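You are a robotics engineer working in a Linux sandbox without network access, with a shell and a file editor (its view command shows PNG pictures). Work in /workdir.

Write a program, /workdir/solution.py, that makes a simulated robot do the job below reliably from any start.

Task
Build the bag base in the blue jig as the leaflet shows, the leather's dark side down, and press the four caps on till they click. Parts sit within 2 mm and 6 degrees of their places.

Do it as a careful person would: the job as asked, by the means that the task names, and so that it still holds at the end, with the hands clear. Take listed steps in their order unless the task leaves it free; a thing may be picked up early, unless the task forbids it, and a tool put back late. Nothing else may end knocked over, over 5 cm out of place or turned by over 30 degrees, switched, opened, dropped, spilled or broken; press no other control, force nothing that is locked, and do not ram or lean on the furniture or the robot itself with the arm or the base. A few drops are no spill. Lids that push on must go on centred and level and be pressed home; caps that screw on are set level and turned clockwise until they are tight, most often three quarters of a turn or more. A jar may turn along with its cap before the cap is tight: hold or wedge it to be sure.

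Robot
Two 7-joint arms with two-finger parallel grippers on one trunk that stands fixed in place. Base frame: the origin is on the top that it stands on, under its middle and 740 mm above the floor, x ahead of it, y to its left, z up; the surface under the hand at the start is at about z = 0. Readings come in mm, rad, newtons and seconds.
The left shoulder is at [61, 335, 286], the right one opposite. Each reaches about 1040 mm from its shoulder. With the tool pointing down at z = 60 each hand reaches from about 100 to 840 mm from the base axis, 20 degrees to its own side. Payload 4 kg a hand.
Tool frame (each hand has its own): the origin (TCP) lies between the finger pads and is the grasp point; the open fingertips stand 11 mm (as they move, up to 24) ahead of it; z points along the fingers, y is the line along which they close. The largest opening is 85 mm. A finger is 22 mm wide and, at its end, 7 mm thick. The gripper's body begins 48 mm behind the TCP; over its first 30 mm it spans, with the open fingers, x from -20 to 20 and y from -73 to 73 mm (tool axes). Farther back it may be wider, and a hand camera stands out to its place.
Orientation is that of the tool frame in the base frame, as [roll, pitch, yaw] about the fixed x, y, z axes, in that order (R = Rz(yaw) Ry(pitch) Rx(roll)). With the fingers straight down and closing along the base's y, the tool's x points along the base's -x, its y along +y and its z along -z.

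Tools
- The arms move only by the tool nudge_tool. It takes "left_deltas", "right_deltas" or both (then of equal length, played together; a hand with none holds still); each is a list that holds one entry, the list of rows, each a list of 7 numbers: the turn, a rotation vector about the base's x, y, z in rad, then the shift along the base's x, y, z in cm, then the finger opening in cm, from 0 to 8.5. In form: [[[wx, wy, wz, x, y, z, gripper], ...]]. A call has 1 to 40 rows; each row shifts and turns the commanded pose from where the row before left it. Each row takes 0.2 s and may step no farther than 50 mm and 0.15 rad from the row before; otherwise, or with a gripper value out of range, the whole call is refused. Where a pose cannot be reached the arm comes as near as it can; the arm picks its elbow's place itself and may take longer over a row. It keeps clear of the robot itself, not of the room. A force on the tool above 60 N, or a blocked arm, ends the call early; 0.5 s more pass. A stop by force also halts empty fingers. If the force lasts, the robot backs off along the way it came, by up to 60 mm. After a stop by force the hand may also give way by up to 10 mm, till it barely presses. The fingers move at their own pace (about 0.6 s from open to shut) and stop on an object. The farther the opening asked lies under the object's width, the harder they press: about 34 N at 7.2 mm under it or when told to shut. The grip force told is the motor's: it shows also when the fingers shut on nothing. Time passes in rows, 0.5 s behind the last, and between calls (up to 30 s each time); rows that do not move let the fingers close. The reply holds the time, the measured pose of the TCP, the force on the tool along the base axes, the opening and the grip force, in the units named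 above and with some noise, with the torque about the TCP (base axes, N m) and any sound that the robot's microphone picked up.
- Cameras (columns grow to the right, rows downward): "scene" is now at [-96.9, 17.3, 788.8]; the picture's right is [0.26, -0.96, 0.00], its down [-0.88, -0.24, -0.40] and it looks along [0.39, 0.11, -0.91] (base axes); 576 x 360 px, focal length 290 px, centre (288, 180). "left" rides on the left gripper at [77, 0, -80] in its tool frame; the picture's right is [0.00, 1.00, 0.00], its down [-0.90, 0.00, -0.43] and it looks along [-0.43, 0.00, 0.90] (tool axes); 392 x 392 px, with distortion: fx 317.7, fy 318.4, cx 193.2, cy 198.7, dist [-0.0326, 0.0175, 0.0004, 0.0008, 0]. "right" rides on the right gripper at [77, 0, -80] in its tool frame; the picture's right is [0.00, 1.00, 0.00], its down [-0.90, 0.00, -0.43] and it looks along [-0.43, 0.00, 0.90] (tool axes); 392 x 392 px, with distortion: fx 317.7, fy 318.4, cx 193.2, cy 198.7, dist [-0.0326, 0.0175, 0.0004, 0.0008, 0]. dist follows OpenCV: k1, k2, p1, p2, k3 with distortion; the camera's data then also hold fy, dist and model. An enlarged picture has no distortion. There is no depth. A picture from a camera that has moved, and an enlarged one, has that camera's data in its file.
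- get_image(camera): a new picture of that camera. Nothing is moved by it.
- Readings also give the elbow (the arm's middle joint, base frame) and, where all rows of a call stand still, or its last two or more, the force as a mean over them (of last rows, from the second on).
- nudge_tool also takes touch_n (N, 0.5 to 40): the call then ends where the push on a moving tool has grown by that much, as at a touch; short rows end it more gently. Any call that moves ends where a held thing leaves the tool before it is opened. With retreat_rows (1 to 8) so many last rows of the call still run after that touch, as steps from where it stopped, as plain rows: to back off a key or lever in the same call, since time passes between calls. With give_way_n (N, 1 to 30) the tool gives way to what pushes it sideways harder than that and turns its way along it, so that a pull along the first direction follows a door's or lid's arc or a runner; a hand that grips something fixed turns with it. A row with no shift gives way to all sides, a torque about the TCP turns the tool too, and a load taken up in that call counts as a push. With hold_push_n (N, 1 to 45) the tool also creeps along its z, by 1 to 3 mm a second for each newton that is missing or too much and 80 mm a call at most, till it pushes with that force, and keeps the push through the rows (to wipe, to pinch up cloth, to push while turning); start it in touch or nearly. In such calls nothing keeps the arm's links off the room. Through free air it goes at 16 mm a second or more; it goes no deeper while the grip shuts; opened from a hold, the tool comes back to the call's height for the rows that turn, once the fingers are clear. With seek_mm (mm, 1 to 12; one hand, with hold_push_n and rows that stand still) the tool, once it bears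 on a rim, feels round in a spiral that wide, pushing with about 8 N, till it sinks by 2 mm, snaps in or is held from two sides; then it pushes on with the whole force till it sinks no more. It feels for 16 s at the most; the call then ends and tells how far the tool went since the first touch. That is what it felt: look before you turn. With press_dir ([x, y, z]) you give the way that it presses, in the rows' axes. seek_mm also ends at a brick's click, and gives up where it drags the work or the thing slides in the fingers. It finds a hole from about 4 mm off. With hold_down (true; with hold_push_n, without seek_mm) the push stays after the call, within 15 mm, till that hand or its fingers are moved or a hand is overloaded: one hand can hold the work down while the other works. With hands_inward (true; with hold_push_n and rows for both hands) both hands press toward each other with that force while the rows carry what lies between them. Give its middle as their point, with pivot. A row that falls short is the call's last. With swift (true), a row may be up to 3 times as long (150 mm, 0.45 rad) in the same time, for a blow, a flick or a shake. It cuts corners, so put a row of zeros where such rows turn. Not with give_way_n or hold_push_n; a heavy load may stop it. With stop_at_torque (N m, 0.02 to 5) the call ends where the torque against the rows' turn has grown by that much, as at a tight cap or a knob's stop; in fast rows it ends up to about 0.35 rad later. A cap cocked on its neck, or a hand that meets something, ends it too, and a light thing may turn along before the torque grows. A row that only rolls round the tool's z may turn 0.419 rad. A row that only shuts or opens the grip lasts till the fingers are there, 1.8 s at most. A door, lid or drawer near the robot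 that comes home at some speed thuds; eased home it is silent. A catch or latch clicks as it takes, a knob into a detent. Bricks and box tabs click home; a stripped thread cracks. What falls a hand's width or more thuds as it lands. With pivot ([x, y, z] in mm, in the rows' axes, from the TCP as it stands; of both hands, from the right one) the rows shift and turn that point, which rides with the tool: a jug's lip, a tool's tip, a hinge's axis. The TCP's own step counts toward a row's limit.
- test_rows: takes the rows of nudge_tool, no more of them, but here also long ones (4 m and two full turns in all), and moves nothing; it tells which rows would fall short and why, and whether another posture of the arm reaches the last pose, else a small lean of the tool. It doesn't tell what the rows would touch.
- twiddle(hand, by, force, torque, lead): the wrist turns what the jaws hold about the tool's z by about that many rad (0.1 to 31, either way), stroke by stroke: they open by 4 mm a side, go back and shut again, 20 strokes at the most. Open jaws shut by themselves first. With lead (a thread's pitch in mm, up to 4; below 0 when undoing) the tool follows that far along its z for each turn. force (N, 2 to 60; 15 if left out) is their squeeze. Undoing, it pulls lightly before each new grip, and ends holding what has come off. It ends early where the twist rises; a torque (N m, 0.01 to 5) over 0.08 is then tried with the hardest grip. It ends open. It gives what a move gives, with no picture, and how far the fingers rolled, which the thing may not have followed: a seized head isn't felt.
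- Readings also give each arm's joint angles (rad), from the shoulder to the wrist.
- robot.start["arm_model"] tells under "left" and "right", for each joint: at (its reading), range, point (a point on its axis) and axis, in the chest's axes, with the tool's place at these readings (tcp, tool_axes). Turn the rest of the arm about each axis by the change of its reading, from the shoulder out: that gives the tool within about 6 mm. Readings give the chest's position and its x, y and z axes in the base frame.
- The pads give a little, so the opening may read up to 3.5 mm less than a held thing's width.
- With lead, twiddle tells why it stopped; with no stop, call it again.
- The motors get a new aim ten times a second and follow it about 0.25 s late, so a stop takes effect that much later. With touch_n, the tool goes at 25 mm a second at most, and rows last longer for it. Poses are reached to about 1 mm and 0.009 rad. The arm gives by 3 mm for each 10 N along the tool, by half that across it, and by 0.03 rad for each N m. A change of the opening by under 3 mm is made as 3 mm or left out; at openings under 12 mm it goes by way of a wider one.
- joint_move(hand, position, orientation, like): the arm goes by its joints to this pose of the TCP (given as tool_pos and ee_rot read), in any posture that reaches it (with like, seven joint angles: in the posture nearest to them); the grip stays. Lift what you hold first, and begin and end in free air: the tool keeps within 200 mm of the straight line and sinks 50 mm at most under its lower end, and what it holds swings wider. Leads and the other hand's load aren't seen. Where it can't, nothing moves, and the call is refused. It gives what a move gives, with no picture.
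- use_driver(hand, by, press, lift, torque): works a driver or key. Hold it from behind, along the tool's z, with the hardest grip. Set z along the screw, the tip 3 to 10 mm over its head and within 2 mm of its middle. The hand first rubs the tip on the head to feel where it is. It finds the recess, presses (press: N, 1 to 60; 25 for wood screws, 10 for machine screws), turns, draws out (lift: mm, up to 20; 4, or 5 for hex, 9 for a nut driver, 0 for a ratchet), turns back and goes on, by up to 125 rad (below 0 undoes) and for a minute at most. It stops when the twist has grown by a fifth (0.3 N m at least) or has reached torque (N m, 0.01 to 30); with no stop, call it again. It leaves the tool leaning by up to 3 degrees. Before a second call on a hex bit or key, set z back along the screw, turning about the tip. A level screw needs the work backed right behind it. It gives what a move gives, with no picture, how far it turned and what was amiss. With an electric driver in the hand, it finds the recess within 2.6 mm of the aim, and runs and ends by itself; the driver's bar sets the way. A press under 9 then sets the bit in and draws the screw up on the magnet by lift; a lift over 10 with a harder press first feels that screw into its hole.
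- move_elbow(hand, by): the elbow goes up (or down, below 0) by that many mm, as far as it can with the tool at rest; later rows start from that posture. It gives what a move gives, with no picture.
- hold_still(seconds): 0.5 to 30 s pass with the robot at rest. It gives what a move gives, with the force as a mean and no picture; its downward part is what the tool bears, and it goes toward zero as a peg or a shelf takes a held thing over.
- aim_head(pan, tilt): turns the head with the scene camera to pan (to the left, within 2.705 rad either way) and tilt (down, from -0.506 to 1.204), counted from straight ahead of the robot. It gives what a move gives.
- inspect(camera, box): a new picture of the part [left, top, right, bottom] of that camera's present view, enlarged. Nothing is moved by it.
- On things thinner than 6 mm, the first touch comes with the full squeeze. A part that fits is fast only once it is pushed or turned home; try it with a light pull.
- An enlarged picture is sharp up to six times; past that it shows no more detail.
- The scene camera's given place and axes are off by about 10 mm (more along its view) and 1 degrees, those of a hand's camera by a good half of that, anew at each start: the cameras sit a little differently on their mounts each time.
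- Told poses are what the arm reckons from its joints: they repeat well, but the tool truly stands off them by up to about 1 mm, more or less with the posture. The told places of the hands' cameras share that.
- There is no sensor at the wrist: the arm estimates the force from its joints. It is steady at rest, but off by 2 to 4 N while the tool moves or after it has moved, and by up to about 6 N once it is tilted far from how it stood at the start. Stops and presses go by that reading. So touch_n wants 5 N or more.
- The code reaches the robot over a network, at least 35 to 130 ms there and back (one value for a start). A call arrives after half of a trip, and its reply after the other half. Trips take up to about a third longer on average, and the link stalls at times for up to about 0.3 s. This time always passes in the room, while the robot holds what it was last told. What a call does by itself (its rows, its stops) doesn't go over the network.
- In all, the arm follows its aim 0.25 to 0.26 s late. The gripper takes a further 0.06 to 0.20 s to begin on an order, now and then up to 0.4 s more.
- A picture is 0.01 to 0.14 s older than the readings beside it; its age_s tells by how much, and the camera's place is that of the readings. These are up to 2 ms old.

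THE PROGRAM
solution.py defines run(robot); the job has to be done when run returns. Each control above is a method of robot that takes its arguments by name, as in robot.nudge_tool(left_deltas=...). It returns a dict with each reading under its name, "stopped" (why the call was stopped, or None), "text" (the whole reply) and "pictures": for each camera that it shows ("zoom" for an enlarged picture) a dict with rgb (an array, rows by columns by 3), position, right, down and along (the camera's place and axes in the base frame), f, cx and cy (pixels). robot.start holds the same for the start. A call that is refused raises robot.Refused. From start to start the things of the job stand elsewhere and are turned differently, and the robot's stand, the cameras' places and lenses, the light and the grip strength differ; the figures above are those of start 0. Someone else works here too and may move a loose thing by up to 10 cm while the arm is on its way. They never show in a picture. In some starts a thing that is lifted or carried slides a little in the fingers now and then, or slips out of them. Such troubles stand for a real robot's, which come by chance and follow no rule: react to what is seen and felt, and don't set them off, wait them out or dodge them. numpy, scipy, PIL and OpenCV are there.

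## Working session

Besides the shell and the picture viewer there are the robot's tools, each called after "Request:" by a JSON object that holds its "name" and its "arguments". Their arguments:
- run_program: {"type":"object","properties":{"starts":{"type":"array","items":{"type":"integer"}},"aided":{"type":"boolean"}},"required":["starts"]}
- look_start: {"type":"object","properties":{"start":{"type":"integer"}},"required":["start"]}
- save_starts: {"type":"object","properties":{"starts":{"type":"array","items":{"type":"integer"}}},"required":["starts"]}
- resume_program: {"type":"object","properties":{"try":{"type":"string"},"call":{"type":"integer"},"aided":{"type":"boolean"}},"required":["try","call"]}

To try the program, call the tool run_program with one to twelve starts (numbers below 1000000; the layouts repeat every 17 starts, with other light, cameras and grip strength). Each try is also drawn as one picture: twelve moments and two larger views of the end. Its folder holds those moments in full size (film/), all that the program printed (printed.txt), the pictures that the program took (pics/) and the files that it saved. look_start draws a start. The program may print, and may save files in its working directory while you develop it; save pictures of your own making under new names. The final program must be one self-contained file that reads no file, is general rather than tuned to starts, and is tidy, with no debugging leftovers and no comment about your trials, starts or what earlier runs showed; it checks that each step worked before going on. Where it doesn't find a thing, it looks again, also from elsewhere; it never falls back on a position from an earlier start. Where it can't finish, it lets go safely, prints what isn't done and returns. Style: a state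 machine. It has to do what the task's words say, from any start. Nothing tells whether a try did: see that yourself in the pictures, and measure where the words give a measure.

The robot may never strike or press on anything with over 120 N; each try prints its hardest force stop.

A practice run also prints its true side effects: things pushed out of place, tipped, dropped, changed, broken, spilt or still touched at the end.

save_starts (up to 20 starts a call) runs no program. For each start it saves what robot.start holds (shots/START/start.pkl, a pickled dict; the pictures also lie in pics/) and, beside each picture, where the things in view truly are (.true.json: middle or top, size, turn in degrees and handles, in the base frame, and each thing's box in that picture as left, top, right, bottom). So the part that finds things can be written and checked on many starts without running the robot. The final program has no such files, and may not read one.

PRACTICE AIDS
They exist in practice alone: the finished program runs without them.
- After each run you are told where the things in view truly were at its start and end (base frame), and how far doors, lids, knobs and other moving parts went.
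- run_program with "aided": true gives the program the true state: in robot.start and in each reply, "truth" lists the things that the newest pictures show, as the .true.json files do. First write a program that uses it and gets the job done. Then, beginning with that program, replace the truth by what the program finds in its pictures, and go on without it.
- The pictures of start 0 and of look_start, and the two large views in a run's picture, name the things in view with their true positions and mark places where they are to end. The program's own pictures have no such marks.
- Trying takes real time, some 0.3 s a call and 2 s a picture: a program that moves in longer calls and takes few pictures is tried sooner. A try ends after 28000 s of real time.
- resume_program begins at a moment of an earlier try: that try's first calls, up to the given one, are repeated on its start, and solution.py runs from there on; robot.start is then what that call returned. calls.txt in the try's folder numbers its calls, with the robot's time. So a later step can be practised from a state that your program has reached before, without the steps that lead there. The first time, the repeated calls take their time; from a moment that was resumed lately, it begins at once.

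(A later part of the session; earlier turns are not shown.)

```bash
cd /workdir && ls && wc -l src/*.py && cat mk.sh lv.sh dbg.py h_drop.py
```

```text
__pycache__
cal0.py
conv.py
dbg.py
dev.py
e1.py
e10.py
e2.py
e3.py
e4.py
e5.py
e6.py
e7.py
e8.py
e9.py
e9b.py
h_drop.py
kin.py
lv.sh
m0.py
mk.sh
mont.py
pics
runs
shots
solution.py
src
src_bak4
start0
t1.py
t10.py
t2.py
t3.py
t4.py
t5.py
t6.py
t7.py
t8.py
t9.py
vis0.py
xlib.py
   86 src/00_head.py
  121 src/10_geom.py
   73 src/20_picture.py
   87 src/22_find.py
  328 src/24_fit.py
  248 src/30_arm.py
  778 src/40_build.py
 1721 total
#!/bin/bash
# mk.sh [clean | RUN CALL [extra.py]]
cd /workdir
if [ "$1" = clean ]; then cat src/*.py > solution.py; else cat src/*.py dbg.py > solution.py; fi
if [ -n "$2" ]; then echo "_RESUME='$(cat runs/$1/s$(printf %04d $2).txt)'" >> solution.py; fi
if [ -n "$3" ]; then cat $3 >> solution.py; fi
if [ -n "$X" ]; then cat $X >> solution.py; fi
python -m py_compile solution.py && (python -m pyflakes solution.py 2>/dev/null | head)
#!/bin/bash
# lv.sh run from_call to_call
awk -v a=$2 -v b=${3:-99999} '{n=substr($1,2)+0} n>=a&&n<=b' runs/$1/log.txt | grep -v "choose\|fit_brass\|match_in\|pattern_frame\|find_slab" | sed 's/np\.//g;s/False_\?/F/g;s/True_\?/T/g;s/  */ /g;s/ yaw 0.00 tilt 0.0//;s/\[[TF], [TF], [TF], [TF]\]//g' | cut -c1-${W:-150}


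# ---- debugging
import time as _time, traceback as _tb
np.set_printoptions(precision=2,suppress=True,linewidth=220)
_log=open('log.txt','w'); _N=[0,None]
def _P(*a): print(f'[{_N[0]}]',*a,file=_log,flush=True)
def _s(x):
    if isinstance(x,Frame): return f'F({x.p} yaw {np.degrees(x.yaw):.2f} tilt {np.degrees(x.tilt):.1f})'
    if isinstance(x,float): return f'{x:.2f}'
    if isinstance(x,(tuple,list)): return '('+', '.join(_s(v) for v in x[:6])+')'
    if isinstance(x,(Picture,Outline,Arm,Builder)): return ''
    return str(x)
_depth=[0]
def _wrapf(name):
    f=globals()[name]
    def g(*a,**k):
        _depth[0]+=1
        try: r=f(*a,**k)
        finally: _depth[0]-=1
        if _depth[0]==0 or name in('fit_colour','fit_brass','match_in_space'): _P('   ',name,*[v for v in a if isinstance(v,str)],'->',_s(r))
        return r
    globals()[name]=g
for _n in ('fit','locate','locate_circle','find_slab','fit_brass','match_in_space','measure_foot','measure_cap','measure_panel','best_supported','fit_colour','pattern_frame','calibrate_camera'): _wrapf(_n)
def _wrapm(cls,name,after):
    f=getattr(cls,name)
    def g(self,*a,**k):
        n=_N[0]; r=f(self,*a,**k); _P('  ',name,*after(self,a,r,_N[0]-n)); return r
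    g.__name__=name; setattr(cls,name,g)
_wrapm(Arm,'lower',lambda s,a,r,n:(_s(a[0]),r,s.pose,s.reading('wrist_force'),s.opening))
_wrapm(Arm,'settle',lambda s,a,r,n:(n,a[0],(s.pose-a[0])*[1,1,1,1000,1000,1000]))
_wrapm(Arm,'wipe',lambda s,a,r,n:(a[-1],s.pose,s.reply['stopped'],s.reading('wrist_force')))
_wrapm(Arm,'grip',lambda s,a,r,n:(a,s.opening,s.reading('gripper_force')))
_wrapm(Builder,'insert',lambda s,a,r,n:(a[0],_s(r),s.held.frame.p,'part',s.part.p))
_wrapm(Builder,'choose',lambda s,a,r,n:(n,s.arm.name,r[-1]))
import pickle as _pk
_move=Arm.move
def _mv(self,*path,**k):
    try: return _move(self,*path,**k)
    except Setback as e:
        if 'short' in str(e): _P('   SHORT',path[-1],self.pose-path[-1],[l for l in self.reply['text'].split('\n') if 'short' in l or 'reach' in l])
        raise
Arm.move=_mv
_fw=Arm.feel_way_in
def _f(self):
    r=_fw(self); _P('   feel',r,self.pose,[l[:300] for l in self.reply['text'].split('\n') if 'seek' in l or 'felt' in l or 'sank' in l]); return r
Arm.feel_way_in=_f
def _enc(x,seen):
    if hasattr(x,'__func__'): return ('@method',x.__name__)
    if isinstance(x,(Frame,Arm,Camera,Held,Builder)):
        if id(x) in seen: return ('@ref',id(x))
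        seen.add(id(x)); return ('@'+type(x).__name__,id(x),{k:_enc(v,seen) for k,v in x.__dict__.items() if k not in('robot','reply')})
    if isinstance(x,dict): return {k:_enc(v,seen) for k,v in x.items() if k!='rgb'} | ({'rgb':np.zeros(np.shape(x['rgb']),np.uint8)} if 'rgb' in x else {})
    if isinstance(x,(list,tuple)): return type(x)(_enc(v,seen) for v in x)
    return x
def _dec(x,robot,seen):
    if isinstance(x,tuple) and x and isinstance(x[0],str) and x[0].startswith('@'):
        if x[0]=='@method': return getattr([o for o in seen.values() if isinstance(o,Builder)][0],x[1])
        if x[0]=='@ref': return seen[x[1]]
        o=seen[x[1]]=object.__new__(globals()[x[0][1:]]); o.__dict__.update({k:_dec(v,robot,seen) for k,v in x[2].items()})
        if x[0] in('@Arm','@Camera','@Builder'): o.robot=robot
        if x[0]=='@Builder' and 'rack' not in o.__dict__: o.rack=[Frame.level((x,o.jig.p[1]+270,24),np.pi/2) for x in (348,172,260)]; o.sighted=False
        if x[0]=='@Arm': o.reply=robot.start
        return o
    if isinstance(x,dict): return {k:_dec(v,robot,seen) for k,v in x.items()}
    if isinstance(x,(list,tuple)): return type(x)(_dec(v,robot,seen) for v in x)
    return x
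import zlib as _z, base64 as _b
_RESUME=None
_pic=Camera.picture
def _picture(self,told,points=None):
    p=_pic(self,told,points); reply=_N[1]
    _pk.dump(((p.rgb.astype(np.uint8),told.p,told.R,p.focal,p.middle),self.error,self.wood),open(f'p{_N[0]:04d}.pkl','wb'))
    if self.name!='scene' and _N[0]<0:
        t=told_camera(reply['pictures']['zoom']); _P('      told-hand',t.p-told.p,1000*Rotation.from_matrix(t.R@told.R.T).as_rotvec())
    return p
Camera.picture=_picture
def _state(name):
    f=getattr(Builder,name)
    def g(self,*a):
        _P('==',name,self.arm.name,self.arm.reply['t'],sum(self.feet),self.layers,sum(self.caps),_s(self.held.frame) if self.held else '')
        if _N[0]>60: open(f's{_N[0]:04d}.txt','w').write(_b.b64encode(_z.compress(_pk.dumps((_N[0],name,_enc((self,a),set()))))).decode())
        try: r=f(self,*a)
        except Exception as e:
            _P('!!',type(e).__name__,e)
            if not isinstance(e,Setback): _P(_tb.format_exc())
            raise
        if name=='survey': _P({k:[f.p[:2].round().tolist() for f in v[:6]] for k,v in self.sightings.items()},len(self.bare))
        return r
    g.__name__=name; setattr(Builder,name,g)
for _n in [n for n in 'find_jig survey calibrate inspect seek grasp fit_foot fit_panel fit_cap press set_down recover finish sweep give_up drag turn_over seek_small seek_panel sight_pins'.split() if hasattr(Builder,n)]: _state(_n)
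class _Robot:
    def __init__(s,r): s._r=r; s.start=r.start; s.Refused=r.Refused; s.truth={}
    def __getattr__(s,n):
        def g(**k):
            _N[0]+=1; r=_N[1]=getattr(s._r,n)(**k)
            if r.get('stopped') and 'as much as was asked' not in r['stopped']: _P('   STOP',r['stopped'])
            if 'left_elbow' in r:
                with open('elbow.txt','a') as f: print(_N[0],*r['left_elbow'],*r['right_elbow'],*r['left_tool_pos'],*r['right_tool_pos'],*r['left_joint angles'],*r['right_joint angles'],file=f)
            for l in r['text'].split('\n'):
                if any(w in l.lower() for w in('sound','click','thud','heard')): _P('   HEARD',l[:200], [x for x in r if x not in s.start])
            T=[(t['name'].split()[-1] if 'panel' not in t['name'] else t['name'].split()[1],*t['centre'],t['yaw'],t['tilt']) for t in r.get('truth',[]) if any(w in t['name'] for w in('foot','cap','panel','jig'))]
            new=[t for t in T if t not in s.truth]
            if new and r.get('pictures'): _P('      truth',' '.join('%s(%g,%g,%g y%g t%g)'%t for t in new)); s.truth.update({t:1 for t in new})
            return r
        return g
_run=run
MOST_SETBACKS=20; MOST_SETBACKS_A_PART=8
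def _go(b,state):
    b.survey,keep=(lambda: (b.__dict__.pop('survey'),state())[1]),None
    b.run()
def _first(b,state): return state
def run(robot):
    robot=_Robot(robot)
    if not _RESUME: return _run(robot)
    _N[0],name,x=_pk.loads(_z.decompress(_b.b64decode(_RESUME)))
    b,a=_dec(x,robot,{})
    for arm in b.arms: arm.rest()
    b.stuck=b.setbacks=0
    _go(b,_first(b,partial(getattr(b,name),*a)))


MOST_SETBACKS=60; MOST_SETBACKS_A_PART=8
_fp=Builder.fit_panel; _drops={}; _rng=[None]
def _fit_panel(self):
    kind=self.held.kind
    if _rng[0] is None: _rng[0]=np.random.default_rng(int(abs(self.jig.p[0]*1000)))
    if _drops.get(kind,0)<2:
        _drops[kind]=_drops.get(kind,0)+1; r=_rng[0]
        d,s,z=r.uniform(-15,75),r.uniform(-70,150),r.uniform(75,120)
        yaw=self.jig_yaws(False)[0][1]
        _P('DROP',kind,'d %.0f s %.0f z %.0f'%(d,s,z))
        self.arm.travel(self.held.carried_to(at_height(self.jig.p+[d,s,0],z),yaw))
        self.arm.grip(66.0); self.stuck=0
        raise Setback('forced drop')
    return _fp(self)
_fit_panel.__name__='fit_panel'; Builder.fit_panel=_fit_panel
```

```bash
cd /workdir && cat src/00_head.py src/10_geom.py src/30_arm.py
```

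```text
"""Build the bag base in the blue jig: four feet, three panels, four caps.

The scene camera finds the parts roughly. The hand cameras, calibrated on the
jig's pockets, measure them and their places finely. A state machine (class
Builder) looks at the jig, fetches the next part, fits it and checks it.
Lengths are in mm, angles in rad, forces in N.
"""

from contextlib import suppress
from dataclasses import dataclass
from functools import cached_property, partial
from itertools import product

import cv2
import numpy as np
from scipy.optimize import least_squares
from scipy.spatial.transform import Rotation

# Heights over the table.
BOARD_TOP = 9.0
RAIL_TOP = 21.5
JIG_TOP = 28.0
POCKET_FLOOR = 23.0
SURFACES = np.array([0.0, BOARD_TOP, POCKET_FLOOR, JIG_TOP])

# Sizes of the parts.
JIG_SIZE = np.array([240.0, 90.0])
PANEL_SIZE = np.array([200.0, 56.0])
PANEL_CORNER = 13.0
PANELS = {"leather": 4.0, "stiffener": 3.0, "lining": 3.0}  # thicknesses, in the leaflet's order
PATTERN = np.array([[75.0, 15, 0], [75, -15, 0], [-75, 15, 0], [-75, -15, 0]])  # pockets and holes
POCKET_RADIUS = 8.0
HOLE_RADIUS = 2.7
HEAD_RADIUS = 7.5
HEAD_HEIGHT = 9.0
PIN_RADIUS = 2.0
PIN_TIP_RADIUS = 0.95
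PIN_LENGTH = 15.0
HEAD_TOP = POCKET_FLOOR + HEAD_HEIGHT
PIN_TOP = HEAD_TOP + PIN_LENGTH
STACK_TOPS = HEAD_TOP + np.cumsum([0.0, *PANELS.values()])  # with no, one, two and three panels on
CAP_RADIUS = 7.5
CAP_CROWN_RADIUS = 7.0
BORE_RADIUS = 2.15
CAP_HEIGHT = 7.6  # to the rim of its crown
CAP_DOME = 0.9
CAP_HOME = PIN_TOP + 4.0  # the rim of its crown, once it has clicked
RAIL_OFFSET = 53.0  # the rack's two rails, from the middle of a panel on it

# Colours, counted from the board's wood: redness, yellowness, and how far each may stray.
WOOD = (140.0, 134.0, 109.0)  # till the board itself has been seen
TINTS = {
    "board": (-0.1, 0.0, 0.27, 0.14),
    "jig": (-0.55, -0.75, 0.45, 0.3),
    "light side": (0.3, 0.16, 0.18, 0.17),
    "dark side": (0.3, -0.14, 0.2, 0.17),
    "stiffener": (-0.18, -0.35, 0.16, 0.075),
    "cap": (-0.3, -0.24, 0.3, 0.15),
    "lining": (0.87, -0.35, 0.4, 0.3),
}
BRASS_YELLOWNESS = 0.36

# The hand.
FINGERTIP = 24.0  # from the TCP to the closed fingertips, the point that poses here stand for
DOWN = np.diag([-1.0, 1.0, -1.0])
UP = np.array([0.0, 0.0, 1.0])
WRIST_LENGTH = 333.5  # from the fingertips back to the wrist's middle
HAND_SPINE = np.array([[60, 0, -110], [0, 40, -100], [0, -40, -100], [0, 0, -200], [0, 0, -WRIST_LENGTH]])
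WRIST_REACH = (235.0, 730.0)  # least and greatest distance of the wrist from the shoulder
POST_RADIUS = 74.0  # nothing lies nearer to the mast's or an arm's axis
TRAVEL_HEIGHT = 70.0
ROOMY = 200.0  # this far ahead of the robot, a hand turns freely
OVERVIEW_HEIGHT = 310.0  # clears all that stands on the table
GATES = {"left": (280.0, 120.0, 200.0), "right": (280.0, -120.0, 200.0)}  # on the way to and from the parks
PARKS = {"left": (400.0, 450.0, 430.0), "right": (420.0, -420.0, 430.0)}
MEETING = np.array([340.0, 0.0, 330.0])  # where a panel is passed from hand to hand
WORK_MIDDLE, WORK_HALF = (270.0, -20.0), (250.0, 520.0)  # the part of the table that is searched
MOST_STEPS = 800
MOST_SETBACKS = 80
MOST_SETBACKS_A_PART = 24


class Setback(Exception):
    """A step did not work; the state machine looks again and goes on from there."""


# ---------------------------------------------------------------- geometry

def unit(v):
    return v / np.linalg.norm(v, axis=-1, keepdims=True)


def heading(angle):
    angle = np.asarray(angle, float)
    return np.stack([np.cos(angle), np.sin(angle), np.zeros_like(angle)], -1)


def wrap(angle, period=2 * np.pi):
    return (angle + period / 2) % period - period / 2


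def level_distance(a, b):
    return float(np.hypot(a[0] - b[0], a[1] - b[1]))


def at_height(point, z):
    return np.array([point[0], point[1], z], float)


@dataclass
class Frame:
    """A place and three axes (the columns of R)."""
    p: np.ndarray
    R: np.ndarray

    @staticmethod
    def level(point, yaw=0.0):
        return Frame(np.array(point, float), Rotation.from_rotvec(UP * yaw).as_matrix())

    @property
    def yaw(self):
        return float(np.arctan2(self.R[1, 0], self.R[0, 0]))

    @property
    def tilt(self):
        return float(np.arccos(np.clip(self.R[2, 2], -1, 1)))

    def outer(self, points):
        return self.p + np.asarray(points, float) @ self.R.T

    def inner(self, points):
        return (np.asarray(points, float) - self.p) @ self.R

    def times(self, other):
        return Frame(self.outer(other.p), self.R @ other.R)

    def inverse(self):
        return Frame(-self.p @ self.R, self.R.T)

    def moved(self, step):
        """This frame shifted by step[:3] and turned by step[3:], along its own axes."""
        return self.times(Frame(np.asarray(step[:3], float), Rotation.from_rotvec(step[3:6]).as_matrix()))


def pose(point, yaw, lean=0.0, roll=0.0):
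    """A hand's pose: the fingertips' place, then yaw, lean (camera side up) and roll."""
    return np.array([*point, yaw, lean, roll], float)


def hand_frame(hand_pose):
    return Frame(hand_pose[:3].copy(), Rotation.from_euler("ZYX", hand_pose[3:]).as_matrix() @ DOWN)


def hand_pose(frame, near_yaw):
    yaw, lean, roll = Rotation.from_matrix(frame.R @ DOWN).as_euler("ZYX")
    return pose(frame.p, near_yaw + wrap(yaw - near_yaw), lean, roll)


def wrist_of(hand_pose):
    return hand_frame(hand_pose).outer(HAND_SPINE[-1])


def raised(start, by):
    return start + np.array([0, 0, by, 0, 0, 0])


def finger_rise(gap):
    """How far the fingertips draw back from their closed place at this opening."""
    return 57.0 - np.sqrt(57.15 ** 2 - (gap / 2 - 6) ** 2)


def finger_points(gap, side):
    """Points on the outside of one finger, in the hand's frame."""
    sections = ((0, 11, 7), (8, 11, 9), (20, 11, 14), (38, 20, 25), (70, 20, 35))  # height, half width, thickness
    return np.array([(x, side * (gap / 2 + y), -height - finger_rise(gap)) for height, half, thickness in sections
                     for x in np.linspace(-half, half, 5) for y in (0, thickness / 2, thickness)])


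def hand_points(gap):
    """Points on the outside of the fingers and of the gripper's body, in the hand's frame."""
    body = [46 * heading(angle) - UP * height for angle in np.arange(12) * np.pi / 6 for height in range(100, 240, 20)]
    return np.vstack([finger_points(gap, 1), finger_points(gap, -1), body])


def clearance(points, boxes):
    """The least distance of the points from boxes, each given by its top's frame and its half size."""
    least = np.inf
    for top, half in boxes:
        local = top.inner(points)
        least = min(least, np.maximum((np.abs(local[:, :2]) - half).max(1), local[:, 2]).min())
    return least


def lift_over(points, boxes):
    """How far the points have to rise to pass over the boxes that they are above or close to."""
    lift = 0.0
    for top, half in boxes:
        local = top.inner(points)
        lift = max(lift, -local[(np.abs(local[:, :2]) - half).max(1) < 4, 2].min(initial=0.0))
    return lift


def around(point, half):
    """The corners of a level square round a point."""
    return point + half * np.array([[1, 1, 0], [1, -1, 0], [-1, 1, 0], [-1, -1, 0]])


# ---------------------------------------------------------------- robot

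class Camera:
    """Takes enlarged pictures of chosen places."""

    def __init__(self, robot, name):
        self.robot = robot
        self.name = name
        self.lens = robot.start["pictures"][name]
        self.error = np.zeros(6)
        self.wood = np.array(WOOD)

    def picture(self, told, points=None):
        """A picture of these points (or of the whole view) by the camera at its told place."""
        view = Picture(self.lens, told, self.error)
        low, high = np.zeros(2), view.size.astype(float)
        if points is not None:
            pixels = view.project(np.reshape(points, (-1, 3)))
            span = np.clip(np.max(np.ptp(pixels, axis=0) / view.size), 1 / 6, 1) * view.size
            low = np.clip((pixels.min(0) + pixels.max(0) - span) / 2, 0, view.size - span)
            high = low + span
        reply = self.robot.inspect(camera=self.name, box=[int(round(v)) for v in (*low, *high)])
        return Picture(reply["pictures"]["zoom"], told, self.error, self.wood)


class Arm:
    """One arm with its gripper and camera. Heights are over the table as this arm feels it."""

    def __init__(self, robot, name):
        self.robot = robot
        self.name = name
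        self.side = 1 if name == "left" else -1
        self.camera = Camera(robot, name)
        self.reply = robot.start
        self.gap = 85.0
        self.table = 0.0
        self.clicked = False  # set when the microphone picks up a click
        self.calibrated = False
        self.parked = self.has_parked = False
        self.shoulder = np.array(robot.start["arm_model"][name]["point"][1]) + robot.start["chest position"]
        self.aim = hand_pose(self.frame, 0.0)
        self.mount = self.frame.inverse().times(told_camera(self.camera.lens))

    # -- readings

    def reading(self, key):
        return self.reply[f"{self.name}_{key}"]

    @property
    def frame(self):
        axes = Rotation.from_euler("xyz", self.reading("ee_rot")).as_matrix()
        return Frame(np.array(self.reading("tool_pos")) + FINGERTIP * axes[:, 2] - UP * self.table, axes)

    @property
    def pose(self):
        return hand_pose(self.frame, self.aim[3])

    @property
    def opening(self):
        return self.reading("finger_gap")

    @property
    def lens_place(self):
        """The camera's true place in the hand."""
        return self.mount.moved(self.camera.error)

    def rest(self):
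        self.reply = self.robot.hold_still(seconds=0.5)

    def look(self, points=None):
        """A picture whose camera is placed by the hand's own reading, so that both agree."""
        self.rest()
        picture = self.camera.picture(self.frame.times(self.mount), points)
        for side in (1, -1):
            picture.hide(self.frame.outer(finger_points(self.opening, side)))
        return picture

    # -- reach

    def bearing(self, point):
        return float(np.arctan2(point[1] - self.shoulder[1], point[0] - self.shoulder[0]))

    def wound(self, point, yaw):
        """The same yaw, in the turn that the wrist's last joint can take at this point."""
        middle = self.bearing(point) + self.side * np.pi
        return middle + wrap(yaw - middle)

    def comfort(self, target):
        """How far (mm) the arm stays from the ends of its reach, and the hand from the robot's own posts."""
        spine = hand_frame(target).outer(HAND_SPINE)
        distance = np.linalg.norm(spine[-1] - self.shoulder)
        posts = (((0, 0), 75.0), (self.shoulder[:2], 115.0), (self.shoulder[:2] * [1, -1], 130.0))
        room = min(np.linalg.norm(spine[:, :2] - post, axis=1).min() - radius for post, radius in posts)
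        return min(distance - WRIST_REACH[0], WRIST_REACH[1] - distance, room)

    def reaches(self, *path):
        rows = self.rows(path, step=150.0, turn=0.6)
        text = self.robot.test_rows(**{f"{self.name}_deltas": [rows]})["text"]
        return "fall short" not in text

    # -- moves

    def steps(self, path, step, turn=0.13):
        """The poses along a path, in steps no longer than these."""
        poses = [self.aim]
        for target in path:
            start = poses[-1]
            swing = np.abs(target[3:] - start[3:])
            length = np.linalg.norm(target[:3] - start[:3]) + FINGERTIP * swing[1:].sum()
            count = int(max(np.ceil(length / step), np.ceil(np.linalg.norm(swing) / turn), len(poses) == 1))
            poses += [start + (target - start) * (k + 1) / count for k in range(count)]
        return poses

    def rows(self, path, step, turn=0.13):
        frames = [hand_frame(p).moved([0, 0, -FINGERTIP, 0, 0, 0]) for p in self.steps(path, step, turn)]
        return [[*Rotation.from_matrix(b.R @ a.R.T).as_rotvec().tolist(), *((b.p - a.p) / 10).tolist(), self.gap / 10]
                for a, b in zip(frames, frames[1:])]

    def still(self, count):
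        return [[0, 0, 0, 0, 0, 0, self.gap / 10]] * count

    def play(self, rows, **options):
        """Run the rows. Gives why they were stopped, or None."""
        self.parked = False
        for first in range(0, len(rows), 40):
            self.reply = self.robot.nudge_tool(**{f"{self.name}_deltas": [rows[first:first + 40]]}, **options)
            self.clicked |= any(sound in str(self.reply.get("heard")) for sound in ("snap", "click"))
            if self.reply["stopped"]:
                return self.reply["stopped"]
        return None

    def move(self, *path, step=30.0, slack=3.0):
        """Go through free air along these poses, to within `slack` of the last."""
        for way in (path, path[-1:]):
            stopped = self.play(self.rows(way, step))
            self.aim = path[-1].copy()
            miss = np.abs((self.pose - self.aim) * [1, 1, 1, 120, 120, 120]).max()
            if stopped or miss > 3:
                self.aim = self.pose
            if stopped:
                raise Setback(f"the {self.name} arm was stopped: {stopped}")
            if miss <= slack:
                return
        raise Setback(f"the {self.name} arm fell short")

    def lower(self, z, force=7.0, step=2.5):
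        """Go straight down to this height, or to a touch. Tells whether it touched."""
        stopped = self.play(self.rows([pose(at_height(self.aim, z), *self.aim[3:])], step), touch_n=force)
        self.aim[2] = self.pose[2] if stopped else z
        if stopped and "as much as was asked" not in stopped:
            self.aim = self.pose
            raise Setback(f"the {self.name} arm was stopped: {stopped}")
        return bool(stopped)

    def push(self, force):
        """Press straight down with this force."""
        self.lower(self.aim[2] - force * 0.8, force, step=1.0)

    def wipe(self, way):
        """Slide the fingertips this way, pressing lightly on what they touch."""
        self.play(self.rows([self.aim + [*way, 0, 0, 0]], 4.0), hold_push_n=9.0)
        self.aim = self.pose

    def feel_way_in(self):
        """With the held part on a rim, feel round for the hole. Tells whether it is in."""
        stopped = self.play(self.still(5), hold_push_n=10.0, seek_mm=4.0)
        self.aim = self.pose
        return bool(stopped) and "it sank" in stopped

    def settle(self, target, tolerance=0.3):
        """Come down on a pose again and again, correcting the aim, till the reading agrees."""
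        offset = np.zeros(6)
        for attempt in range(7):
            self.move(raised(target + offset, 3) + [0, 0, 0, 0.03 * (attempt > 0), 0, 0], target + offset, step=12.0)
            miss = self.pose - target
            if np.hypot(miss[0], miss[1]) < tolerance + 0.03 * attempt and abs(miss[3]) < 0.004:
                return
            offset -= miss * (1.0 if attempt == 0 else 0.6)

    def grip(self, gap):
        self.gap = float(gap)
        self.play(self.still(3))

    def rise(self, z, step=20.0):
        """Go straight up to this height, if lower."""
        if self.aim[2] < z:
            self.move(pose(at_height(self.aim, z), *self.aim[3:]), step=step)

    def route(self, target):
        """The way to a pose: up to the travelling height, across, and down. It turns where there is room."""
        distance, turn = level_distance(self.aim, target), np.abs(target[3:] - self.aim[3:]).max()
        if distance < 20 and turn < 0.6 and self.aim[2] > 55:
            return [pose(at_height(target, max(self.aim[2], target[2])), *target[3:]), target]
        start, end = (pose(at_height(p, max(p[2], TRAVEL_HEIGHT)), *p[3:]) for p in (self.aim, target))
        if distance < 120 and turn < 0.6:
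            return [start, end, target]
        between = [pose((ROOMY, np.clip(p[1], -ROOMY, ROOMY), p[2]), *p[3:]) for p in (start, end) if p[0] < ROOMY - 20]
        return [start, *between, end, target]

    def lift_elbow(self):
        """Where the elbow leans out toward the room, bring it back up over the arm."""
        elbow = np.array(self.reading("elbow")) - self.shoulder
        along = unit(wrist_of(self.aim) - self.shoulder)
        out, up = elbow - along * (elbow @ along), unit(UP - along * along[2])
        way = np.linalg.norm(out) * up - out
        if way[2] > 4 and self.side * way[1] < 0 and self.side * elbow[1] > -150:
            with suppress(self.robot.Refused):
                self.reply = self.robot.move_elbow(hand=self.name, by=float(way[2] + 5))

    def travel(self, target, *beyond, step=30.0):
        """Go along the route in legs, minding the elbow before each."""
        poses = self.steps([*self.route(target), *beyond], step)
        gone = np.cumsum(np.linalg.norm(np.diff([wrist_of(p)[:2] for p in poses], axis=0), axis=1))
        legs = np.floor(gone / (gone[-1] + 1) * np.ceil(gone[-1] / 130))
        for leg in np.unique(legs):
            self.lift_elbow()
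            self.move(*np.array(poses[1:])[legs == leg], step=step + 1, slack=20.0)

    def view(self, point, yaw, distance):
        """The upright pose from which the camera has this point in the middle of its picture."""
        yaw = self.wound(point, yaw)
        lens = hand_frame(pose(np.zeros(3), yaw)).times(self.lens_place)
        return pose(point - lens.outer([0, 0, distance]), yaw)

    def come_out(self):
        if self.parked:
            self.move(pose(GATES[self.name], self.side * np.pi / 2), step=45.0)

    def park(self):
        """Stand high at the arm's own side with the elbow up, clear of the other arm and of the view."""
        if self.parked:
            return
        home = pose(PARKS[self.name], self.side * np.pi / 2)
        gate = pose(GATES[self.name], home[3])
        if self.has_parked and self.reaches(*self.route(gate), home):
            self.travel(gate, home, step=45.0)
        else:
            with suppress(Setback):
                self.rise(OVERVIEW_HEIGHT)
        tcp = hand_frame(home).moved([0, 0, -FINGERTIP, 0, 0, 0])
        bearing = self.side * self.bearing(home)
        like = [-bearing, 0.2, 0.0, 1.2, 0.0, 1.7, np.pi / 2 + bearing]
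        self.reply = self.robot.joint_move(hand=self.name, position=(tcp.p + UP * self.table).tolist(), like=like,
                                           orientation=Rotation.from_matrix(tcp.R).as_euler("xyz").tolist())
        self.aim = home
        self.parked = self.has_parked = True
```

```bash
cd /workdir && sed -n 1,400p src/40_build.py
```

```text
# ---------------------------------------------------------------- the job

OPENINGS = {"foot": 14.0, "cap": 24.0, "panel": 68.0}  # on the way down to a part, and to let it go
WIDTHS = {"foot": 2 * PIN_RADIUS, "cap": 2 * CAP_RADIUS, "panel": PANEL_SIZE[1]}
SQUEEZES = {"foot": 0.0, "cap": 0.0, "panel": 50.0}
UNDERSIDES = {"foot": HEAD_HEIGHT, "cap": CAP_HEIGHT, **PANELS}  # below the origin of a part's frame
AIM_SHIFTS = ((0, 0), (0, 0), (1.2, 0), (-1.2, 0), (0, 1.2), (0, -1.2))  # for the first try and after each miss
UPRIGHT = 0.2  # a foot or cap that is tilted more is first stood up
BLOCKED = 20.0  # the cost of a grasp that leaves a finger no room


def shape_of(kind):
    return "panel" if kind in PANELS else kind


def on_rack(panel):
    return panel.tilt < 0.04 and 1 < panel.p[2] - RAIL_TOP < 5.5


@dataclass
class Held:
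    kind: str
    frame: Frame  # the part in the hand
    misses: int = 0
    setbacks: int = 0

    @property
    def lean(self):
        """The hand's lean at which the part is upright."""
        return float(np.arctan2(self.frame.R[0, 2], -self.frame.R[2, 2]))

    def centre(self):
        """The fingers, as they shut, draw the part to their middle and set it square to their pads."""
        self.frame = Frame(self.frame.p * [1, 0, 1], DOWN @ Rotation.from_euler("y", -self.lean).as_matrix())

    def carried_to(self, point, yaw, roll=0.0):
        """The hand's pose that brings the part to this point, at this yaw, upright or rolled."""
        return hand_pose(Frame.level(point, yaw).moved([0, 0, 0, roll, 0, 0]).times(self.frame.inverse()), yaw)


class Builder:
    """The state machine. Each state is a method that gives the next one, or raises a Setback."""

    def __init__(self, robot):
        self.robot = robot
        self.arms = [Arm(robot, "left"), Arm(robot, "right")]
        self.arm = self.arms[0]  # the one at work
        self.scene = Camera(robot, "scene")
        self.jig = None  # the middle of its top, x along it
        self.sightings = {}  # kind: rough frames of the loose ones, likeliest first
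        self.in_vain = []  # (kind, point) of the sightings where no part was found
        self.rack = []  # the panels' places on the rails
        self.stands = []  # boxes round the rails and the pegs
        self.bare = []  # points of the board where nothing lies
        self.feet = [False] * 4
        self.layers = 0
        self.caps = [False] * 4
        self.sighted = False  # whether the pins have been measured for the next panel
        self.held = None
        self.setbacks = 0
        self.stuck = 0  # setbacks since a part was last fitted
        self.chance = np.random.default_rng(0)

    def run(self):
        state, steps = self.survey, 0
        while state is not None:
            steps += 1
            try:
                state = state() if steps < MOST_STEPS else self.give_up()
            except (Setback, self.robot.Refused, ValueError, cv2.error) as setback:
                print(f"Setback: {setback}")
                self.setbacks += 1
                self.stuck += 1
                hopeful = self.setbacks < MOST_SETBACKS and self.stuck < MOST_SETBACKS_A_PART
                state = self.recover if hopeful else self.give_up

    @property
    def wanted(self):
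        """The kind of part that the leaflet asks for next."""
        if not all(self.feet):
            return "foot"
        return list(PANELS)[self.layers] if self.layers < len(PANELS) else "cap"

    @property
    def fitting(self):
        """The state that fits the held part."""
        return {"foot": self.fit_foot, "panel": self.fit_panel, "cap": self.fit_cap}[shape_of(self.held.kind)]

    # -- what is known of the table

    def over_jig(self, z):
        return Frame.level(at_height(self.jig.p, z), self.jig.yaw)

    def places(self, z):
        """The four pockets' axes, at this height."""
        return self.over_jig(z).outer(PATTERN)

    def take_jig(self, frame):
        """Note the jig's new place, keeping its pockets' numbers."""
        self.jig = Frame.level(at_height(frame.p, JIG_TOP), self.jig.yaw + wrap(frame.yaw - self.jig.yaw, np.pi))

    def loose_panels(self):
        return [panel for kind in list(PANELS)[self.layers:] for panel in self.sightings.get(kind, [])]

    def boxes(self, but_near=None):
        """What the hand has to keep clear of."""
        boxes = [(Frame.level(at_height(foot.p, 33.0)), 9.0) for foot in self.sightings["foot"]]
        boxes += [(Frame.level(pin), 4.0) for pin, filled in zip(self.places(PIN_TOP + 3), self.feet) if filled]
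        boxes += [(panel, PANEL_SIZE / 2) for panel in self.loose_panels()] + self.stands
        boxes += [(self.over_jig(JIG_TOP - 4), JIG_SIZE / 2), (self.jig, JIG_SIZE / 2 - 9)]
        if self.layers:
            boxes.append((self.over_jig(STACK_TOPS[self.layers]), PANEL_SIZE / 2))
        return [box for box in boxes if but_near is None or level_distance(box[0].p, but_near) > 14]

    def ranked(self, kind, spots):
        """Frames at the spots (score, point), one for each; those that were looked at in vain come later."""
        def promise(spot):
            return spot[0] * 0.75 ** sum(was == kind and level_distance(spot[1], point) < 12 for was, point in self.in_vain)

        frames = []
        for _, point in sorted(spots, key=promise, reverse=True):
            if all(level_distance(point, other.p) > 12 for other in frames):
                frames.append(Frame.level(point))
        return frames

    def note_loose_parts(self, views, half):
        """From views (picture, its middle) of the table, note where the parts lie that are not on the jig."""
        pictures = [picture for picture, _ in views]
        for kind in list(PANELS)[self.layers:]:
            panel = find_slab(pictures, kind, (*WORK_MIDDLE, 24.0), WORK_HALF)
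            self.sightings[kind] = [panel] if panel else []
        covered = [(self.jig, JIG_SIZE / 2 - 5)]
        posts = [(0.0, 0.0), *(arm.shoulder for arm in self.arms)]
        for kind, slabs in (("foot", covered), ("cap", covered + [(p, PANEL_SIZE / 2 + 14) for p in self.loose_panels()])):
            spots = [spot for picture, middle in views for spot in find_small(picture, kind, middle, half)]
            self.sightings[kind] = self.ranked(kind, [
                (score, point) for score, point in spots
                if clearance(point[None], slabs) > 0 and np.all(np.abs(point[:2] - WORK_MIDDLE) < WORK_HALF)
                and all(level_distance(point, post) > POST_RADIUS for post in posts)])

    # -- choosing poses

    def use(self, arm):
        for other in self.arms:
            if other is not arm:
                other.park()
        self.arm = arm
        arm.come_out()

    def strain(self, arm, path):
        """How ill a path suits an arm. Setbacks add chance, so that another way gets tried."""
        comfort = min(arm.comfort(target) for target in path)
        twist = max(abs(target[3] - arm.bearing(target) - arm.side * np.pi) for target in path)
        return (max(0.0, 15 - comfort) / 10 + 10 * max(0.0, twist - 2.7) + 0.1 * abs(path[0][3] - arm.aim[3])
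                + 1.0 * (arm is not self.arm) + self.chance.uniform(0, np.clip(self.stuck - 1, 0, 4)))

    def choose(self, options):
        """Takes the cheapest of the options (cost, arm, path) that is in reach; gives its path."""
        ranked = sorted(options, key=lambda option: option[0] + self.strain(*option[1:]))
        for batch in (ranked[:15], ranked[15:90]):
            for arm in dict.fromkeys(option[1] for option in batch):
                self.use(arm)
                for _, _, path in [option for option in batch if option[1] is arm]:
                    if arm.reaches(*arm.route(path[0]), *path[1:]):
                        return path
        raise Setback("no way to reach it")

    def jig_yaws(self, across):
        """The two yaws of the hand with its camera along the jig or across it, each with a cost."""
        usual = 0.0 if across else self.arm.side * np.pi / 2
        nearest = usual + wrap(self.jig.yaw + across * np.pi / 2 - usual, np.pi)
        return [(cost, self.arm.wound(self.jig.p, nearest + turn)) for cost, turn in ((0.0, 0.0), (5.0, np.pi))]

    def small_grasps(self, arm, kind, part):
        """Ways (cost, pose) to take a foot by its pin, or a cap by its sides."""
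        slant, all_round = np.sin(part.tilt), np.arange(12) * np.pi / 6
        if part.tilt < UPRIGHT:
            leans = (0.0, 0.2, -0.2, 0.4, -0.4) if kind == "foot" else (0.0, 0.2, -0.2)
            ways = [(12 * lean ** 2, yaw, lean, 0.0, 0.0) for yaw in all_round for lean in leans]
        elif slant < UPRIGHT:
            ways = [(0.0, yaw, -0.3, 0.0, 0.0) for yaw in all_round]
        else:
            along = np.arctan2(-part.R[1, 2], -part.R[0, 2])
            ways = [(5 * abs(turn) + 3 * abs(lean + 0.05) + 12 * abs(roll) + 2 * back, along + turn + back, lean, roll, turn)
                    for turn, lean, roll, back in product((0.0, 0.2, -0.2, 0.4, -0.4), (0.0, -0.2, 0.2, -0.4, 0.4),
                                                          (0.0, 0.25, -0.25), (0.0, np.pi))]
        points, boxes = hand_points(OPENINGS[kind]), self.boxes(but_near=part.p)
        grasps = []
        for cost, yaw, lean, roll, turn in ways:
            if kind == "foot":
                tips = part.outer([0, 0, 3.0 + 9.5 * slant + 9 * abs(turn)]) - UP * 5 * slant ** 2
            else:
                tips = part.outer([0, 0, -CAP_HEIGHT / 2])
                tips[2] -= (CAP_RADIUS - 2.5) * slant + (CAP_HEIGHT / 2 - 2.0) * abs(np.cos(part.tilt))
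            grasp = pose(tips + UP * 8 * abs(lean), arm.wound(tips, yaw), lean, roll)
            grasps.append((cost + max(0.0, 6 - clearance(hand_frame(grasp).outer(points), boxes)), grasp))
        return grasps

    def panel_grasps(self, arm, kind, part):
        """Ways (cost, pose) to take a panel across its width; one that lies amiss is taken deeper."""
        points, boxes = np.vstack([hand_points(OPENINGS["panel"]), hand_points(WIDTHS["panel"])]), self.boxes()
        depth = PANELS[kind] + (2.5 if on_rack(part) else 7.0)
        ways = []
        for offset, turn, lean in product((0.0, 28.0, -28.0, 73.0, -73.0), (0.0, np.pi), (0.0, 0.2, -0.2)):
            tips = part.outer([offset, 0, -depth - finger_rise(WIDTHS["panel"])])
            hand = Frame(tips, part.R @ Rotation.from_euler("ZY", [turn, lean]).as_matrix() @ DOWN)
            grasp = hand_pose(hand, arm.wound(tips, part.yaw + turn))
            lift = lift_over(hand.outer(points), boxes)
            cost = abs(offset) / 50 + 5 * abs(lean) + 0.3 * abs(grasp[3] - arm.side * np.pi / 2) + 0.3 * lift
            ways.append((cost + BLOCKED * (lift > depth - 2.5), raised(grasp, lift)))
        return ways

    def in_line(self, start, end, yaw):
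        """Ways (cost, path) to carry the held panel between the rack and the jig, lengthwise past the pins."""
        near, far = sorted((self.jig.inner(start), self.jig.inner(end)), key=lambda point: abs(point[0]))
        first, last = self.held.carried_to(start, self.arm.aim[3]), self.held.carried_to(end, yaw)
        vias = [[np.copysign(max(off, abs(near[0])), far[0]), *near[1:]] for off in (190.0, 150.0, 110.0, 70.0)]
        return [(0.5 * k, [first, self.held.carried_to(self.jig.outer(via), yaw), last]) for k, via in enumerate(vias)]

    def rack_landings(self):
        """Ways (cost, path) to lay the held panel on a free place of the rack."""
        ways = []
        for place, shift, turn in product(self.rack, (0.0, 25.0, -25.0), (0.0, np.pi)):
            if all(level_distance(place.p, panel.p) > 60 for panel in self.loose_panels()):
                point, yaw = place.outer([shift, 0, 0]), self.arm.wound(place.p, place.yaw + turn)
                down = self.held.carried_to(at_height(point, RAIL_TOP + PANELS[self.held.kind]), yaw)
                ways += [(cost + abs(shift) / 25 + abs(yaw - self.arm.aim[3]), [*path, down])
                         for cost, path in self.in_line(at_height(self.part.p, 85.0), at_height(point, 85.0), yaw)]
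        return ways

    def board_landings(self):
        """Ways (cost, path) to put the held foot or cap on the bare board, as upright as the hand allows."""
        arm, held = self.arm, self.held
        lean = np.clip(held.lean, -0.4, 1.05)
        points, boxes = hand_points(OPENINGS["cap"]), self.boxes()
        ways = []
        for spot, yaw in product(self.bare, np.arange(4) * np.pi / 2):
            down = pose(np.zeros(3), arm.wound(spot, yaw), lean)
            down[:3] = spot + UP * UNDERSIDES[held.kind] - hand_frame(down).outer(held.frame.p)
            room = min(clearance(hand_frame(raised(down, 6)).outer(points), boxes), clearance(spot[None], boxes) - 20)
            wrist = wrist_of(down)
            folded = max(0.0, 380 - np.linalg.norm(wrist - arm.shoulder))
            if wrist[0] < WORK_MIDDLE[0] + 80:
                ways.append((max(0.0, 15 - room) + (level_distance(spot, self.jig.p) + 2 * folded) / 100,
                             [pose(at_height(down, TRAVEL_HEIGHT), down[3]), raised(down, 50), down]))
        return ways

    # -- steps that the states share

    def grips(self, kind):
        return -2.5 < self.arm.opening - WIDTHS[shape_of(kind)] < 1.5

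    @property
    def part(self):
        """The held part's frame."""
        return self.arm.frame.times(self.held.frame)

    def look_from_above(self, point, half):
        """A picture of this point on the jig from straight above it, and the yaw to work there with."""
        arm, lean = self.arm, self.held.lean if self.held else 0.0
        options = []
        for (cost, across), turn in product(self.jig_yaws(True), (0.0, 0.4, -0.4)):
            view = pose(np.zeros(3), across + turn, max(lean, 0.0))
            view[:3] = at_height(point - hand_frame(view).outer(arm.lens_place.p) - 8 * heading(view[3]), TRAVEL_HEIGHT)
            options.append((cost + 5 * abs(turn), arm, [view, pose(point + UP * 5, view[3], lean)]))
        view, _ = self.choose(options)
        arm.travel(view)
        return arm.look(around(point, half)), view[3]

    def hover(self, mouth, yaw, height):
        """The pose with the held part's underside this high over the point where it is to go in."""
        shift = np.array([*AIM_SHIFTS[self.held.misses], height + UNDERSIDES[self.held.kind]])
        return self.held.carried_to(mouth + shift, yaw)

    def insert(self, mouth, yaw, height, depth):
        """Lower the held part from this height over the mouth till it touches. Gives how deep it then is."""
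        self.arm.settle(self.hover(mouth, yaw, height))
        if not self.arm.lower(self.arm.aim[2] - height - depth - 6, step=1.5):
            raise Setback(f"nothing was felt under the {self.held.kind}")
        return mouth[2] - self.part.p[2] + UNDERSIDES[self.held.kind]

    def missed(self):
        """The state after the held part did not go in."""
        print(f"The {self.held.kind} did not go in.")
        self.arm.rise(TRAVEL_HEIGHT, step=8.0)
        self.held.misses += 1
        if self.held.misses < len(AIM_SHIFTS):
            return self.fitting
        raise Setback(f"the {self.held.kind} keeps missing its place")

    def let_go(self, gap):
        self.arm.move(raised(self.arm.aim, 0.5))
        self.arm.grip(gap)
        self.held = None
        self.arm.rise(TRAVEL_HEIGHT, step=12.0)

    # -- states: looking

    def survey(self):
        """Park both arms and look over the table with the scene camera."""
        for arm in self.arms[::-1]:
            arm.park()
        self.robot.aim_head(pan=0.0, tilt=1.2)
        told = told_camera(self.robot.get_image(camera="scene")["pictures"]["scene"])
        tiles = [np.array([x, y, 14.0]) for x in (130.0, 390.0) for y in (-370.0, -30.0, 310.0)]
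        pictures = [self.scene.picture(told, around(tile, [150, 190, 0])) for tile in tiles]
        jig = find_slab(pictures, "jig", (*WORK_MIDDLE, 24.0), WORK_HALF)
        if jig is None:
            raise Setback("the jig is not in sight")
        if self.jig is None:
            self.jig = jig
            self.scene.wood = learn_wood(pictures, jig)
            for picture in pictures:
                picture.wood = self.scene.wood
        self.take_jig(jig)
        self.note_loose_parts(list(zip(pictures, tiles)), (170.0, 230.0))
        if not any(arm.calibrated for arm in self.arms):
            self.rack = self.loose_panels()
            self.stands = [(panel.moved([along, 0, -3, 0, 0, 0]), (6.0, 44.0))
                           for panel in self.rack for along in (RAIL_OFFSET, -RAIL_OFFSET)]
            self.stands += [(Frame.level(at_height(cap.p, 24.0)), 9.0) for cap in self.sightings["cap"][:4]]
        wood, points = likeness_plan(pictures, "board", (*WORK_MIDDLE, BOARD_TOP), WORK_HALF, 0.5)
        room = cv2.distanceTransform(np.uint8(cv2.blur(wood, (3, 3)) > 0.4), cv2.DIST_L2, 3) * 2
        self.bare = list(points[::10, ::10][room[::10, ::10] > 35])
        return self.inspect if all(arm.calibrated for arm in self.arms) else self.calibrate

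    def calibrate(self):
        """Find how a hand's camera truly sits, from the empty pockets, and feel the jig's height."""
        arm = next(arm for arm in self.arms[::-1] if not arm.calibrated)
        self.use(arm)
        arm.camera.wood = self.scene.wood
        along = self.jig_yaws(False)[0][1]
        arm.gap = 85.0
        arm.travel(arm.view(self.jig.p, along, 270.0))
        jig, seen_before = find_slab([arm.look()], "jig", at_height(self.jig.p, 24.0), 180.0), self.jig
        if jig is None or level_distance(jig.p, seen_before.p) > 40:
            raise Setback("the jig is not where it was seen")
        self.take_jig(jig)
        arm.gap = 0.0
        arm.travel(pose(self.jig.p + UP * 8, along))
        if not arm.lower(JIG_TOP - 7, step=1.0) or abs(arm.pose[2] - JIG_TOP) > 3:
            raise Setback("the jig's top is not where it should be")
        arm.table += arm.pose[2] - JIG_TOP
        arm.aim = arm.pose
        arm.rise(JIG_TOP + 15)
        arm.gap = 85.0
        sights, error = [], np.zeros(6)
        for turn, shift in ((0.0, 50.0), (0.0, -50.0), (1.0, 0.0), (-np.pi / 2, -50.0), (-np.pi / 2, 50.0), (-0.8, 0.0)):
            view = arm.view(self.jig.outer([0, shift, 0]), along + arm.side * turn, 195.0)
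            if not arm.reaches(*arm.route(view)):
                continue
            arm.travel(view)
            picture = arm.look(self.jig.outer(PATTERN * [1.35, 2.7, 1]))
            picture.camera = picture.told.moved(error)
            for k, place in enumerate(self.places(JIG_TOP)):
                pocket, support = locate_circle(picture, place, POCKET, 13)
                if support > 0.6:
                    sights.append((picture, k, picture.project(pocket.p)))
            if len(sights) < 3:
                raise Setback("the pockets are not seen")
            error, self.jig, scatter = calibrate_camera(sights, self.jig, error)
        if len(sights) < 14 or scatter > 0.8:
            raise Setback("the views of the pockets do not agree")
        arm.camera.error = error
        arm.camera.wood = learn_wood([arm.look()], self.jig)
        arm.calibrated = True
        if all(arm.calibrated for arm in self.arms):
            return self.inspect
        self.correct_scene(self.jig.p - seen_before.p)
        return self.calibrate

    def correct_scene(self, shift):
        """Bring the scene camera, and what it has shown, in line with the hands."""
        told = told_camera(self.robot.get_image(camera="scene")["pictures"]["scene"])
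        self.scene.error = np.append(shift @ told.R, np.zeros(3))
        for frame in [*sum(self.sightings.values(), []), *(top for top, _ in self.stands)]:
            frame.p = frame.p + shift
        self.bare = [point + shift for point in self.bare]

    def sweep(self):
        """Look over the table from nearer, with the hands' cameras."""
        views = []
        for y, x in product((400.0, 200.0, 0.0, -200.0, -400.0), (130.0, 340.0)):
            tile = np.array([x, y, 14.0])
            ways = [(arm, arm.view(tile, yaw, 300.0)) for arm in self.arms for yaw in np.arange(4) * np.pi / 2]
            with suppress(Setback):
                view, = self.choose([(0.0, arm, [view]) for arm, view in ways if view[0] < 350])
                self.arm.gap = 85.0
                self.arm.travel(view)
                views.append((self.arm.look(), tile))
        if views:
            self.note_loose_parts(views, 135.0)
        return self.seek

    def inspect(self):
        """Look at the jig from close by and note what is properly in it, and what strays on it."""
        arm = self.arm
        view, = self.choose([(cost + 3 * abs(turn), arm, [arm.view(self.jig.p + 15 * heading(yaw), yaw + turn, 200.0)])
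                             for cost, yaw in self.jig_yaws(True) for turn in (0.0, 0.4, -0.4)])
        arm.gap = 85.0
```

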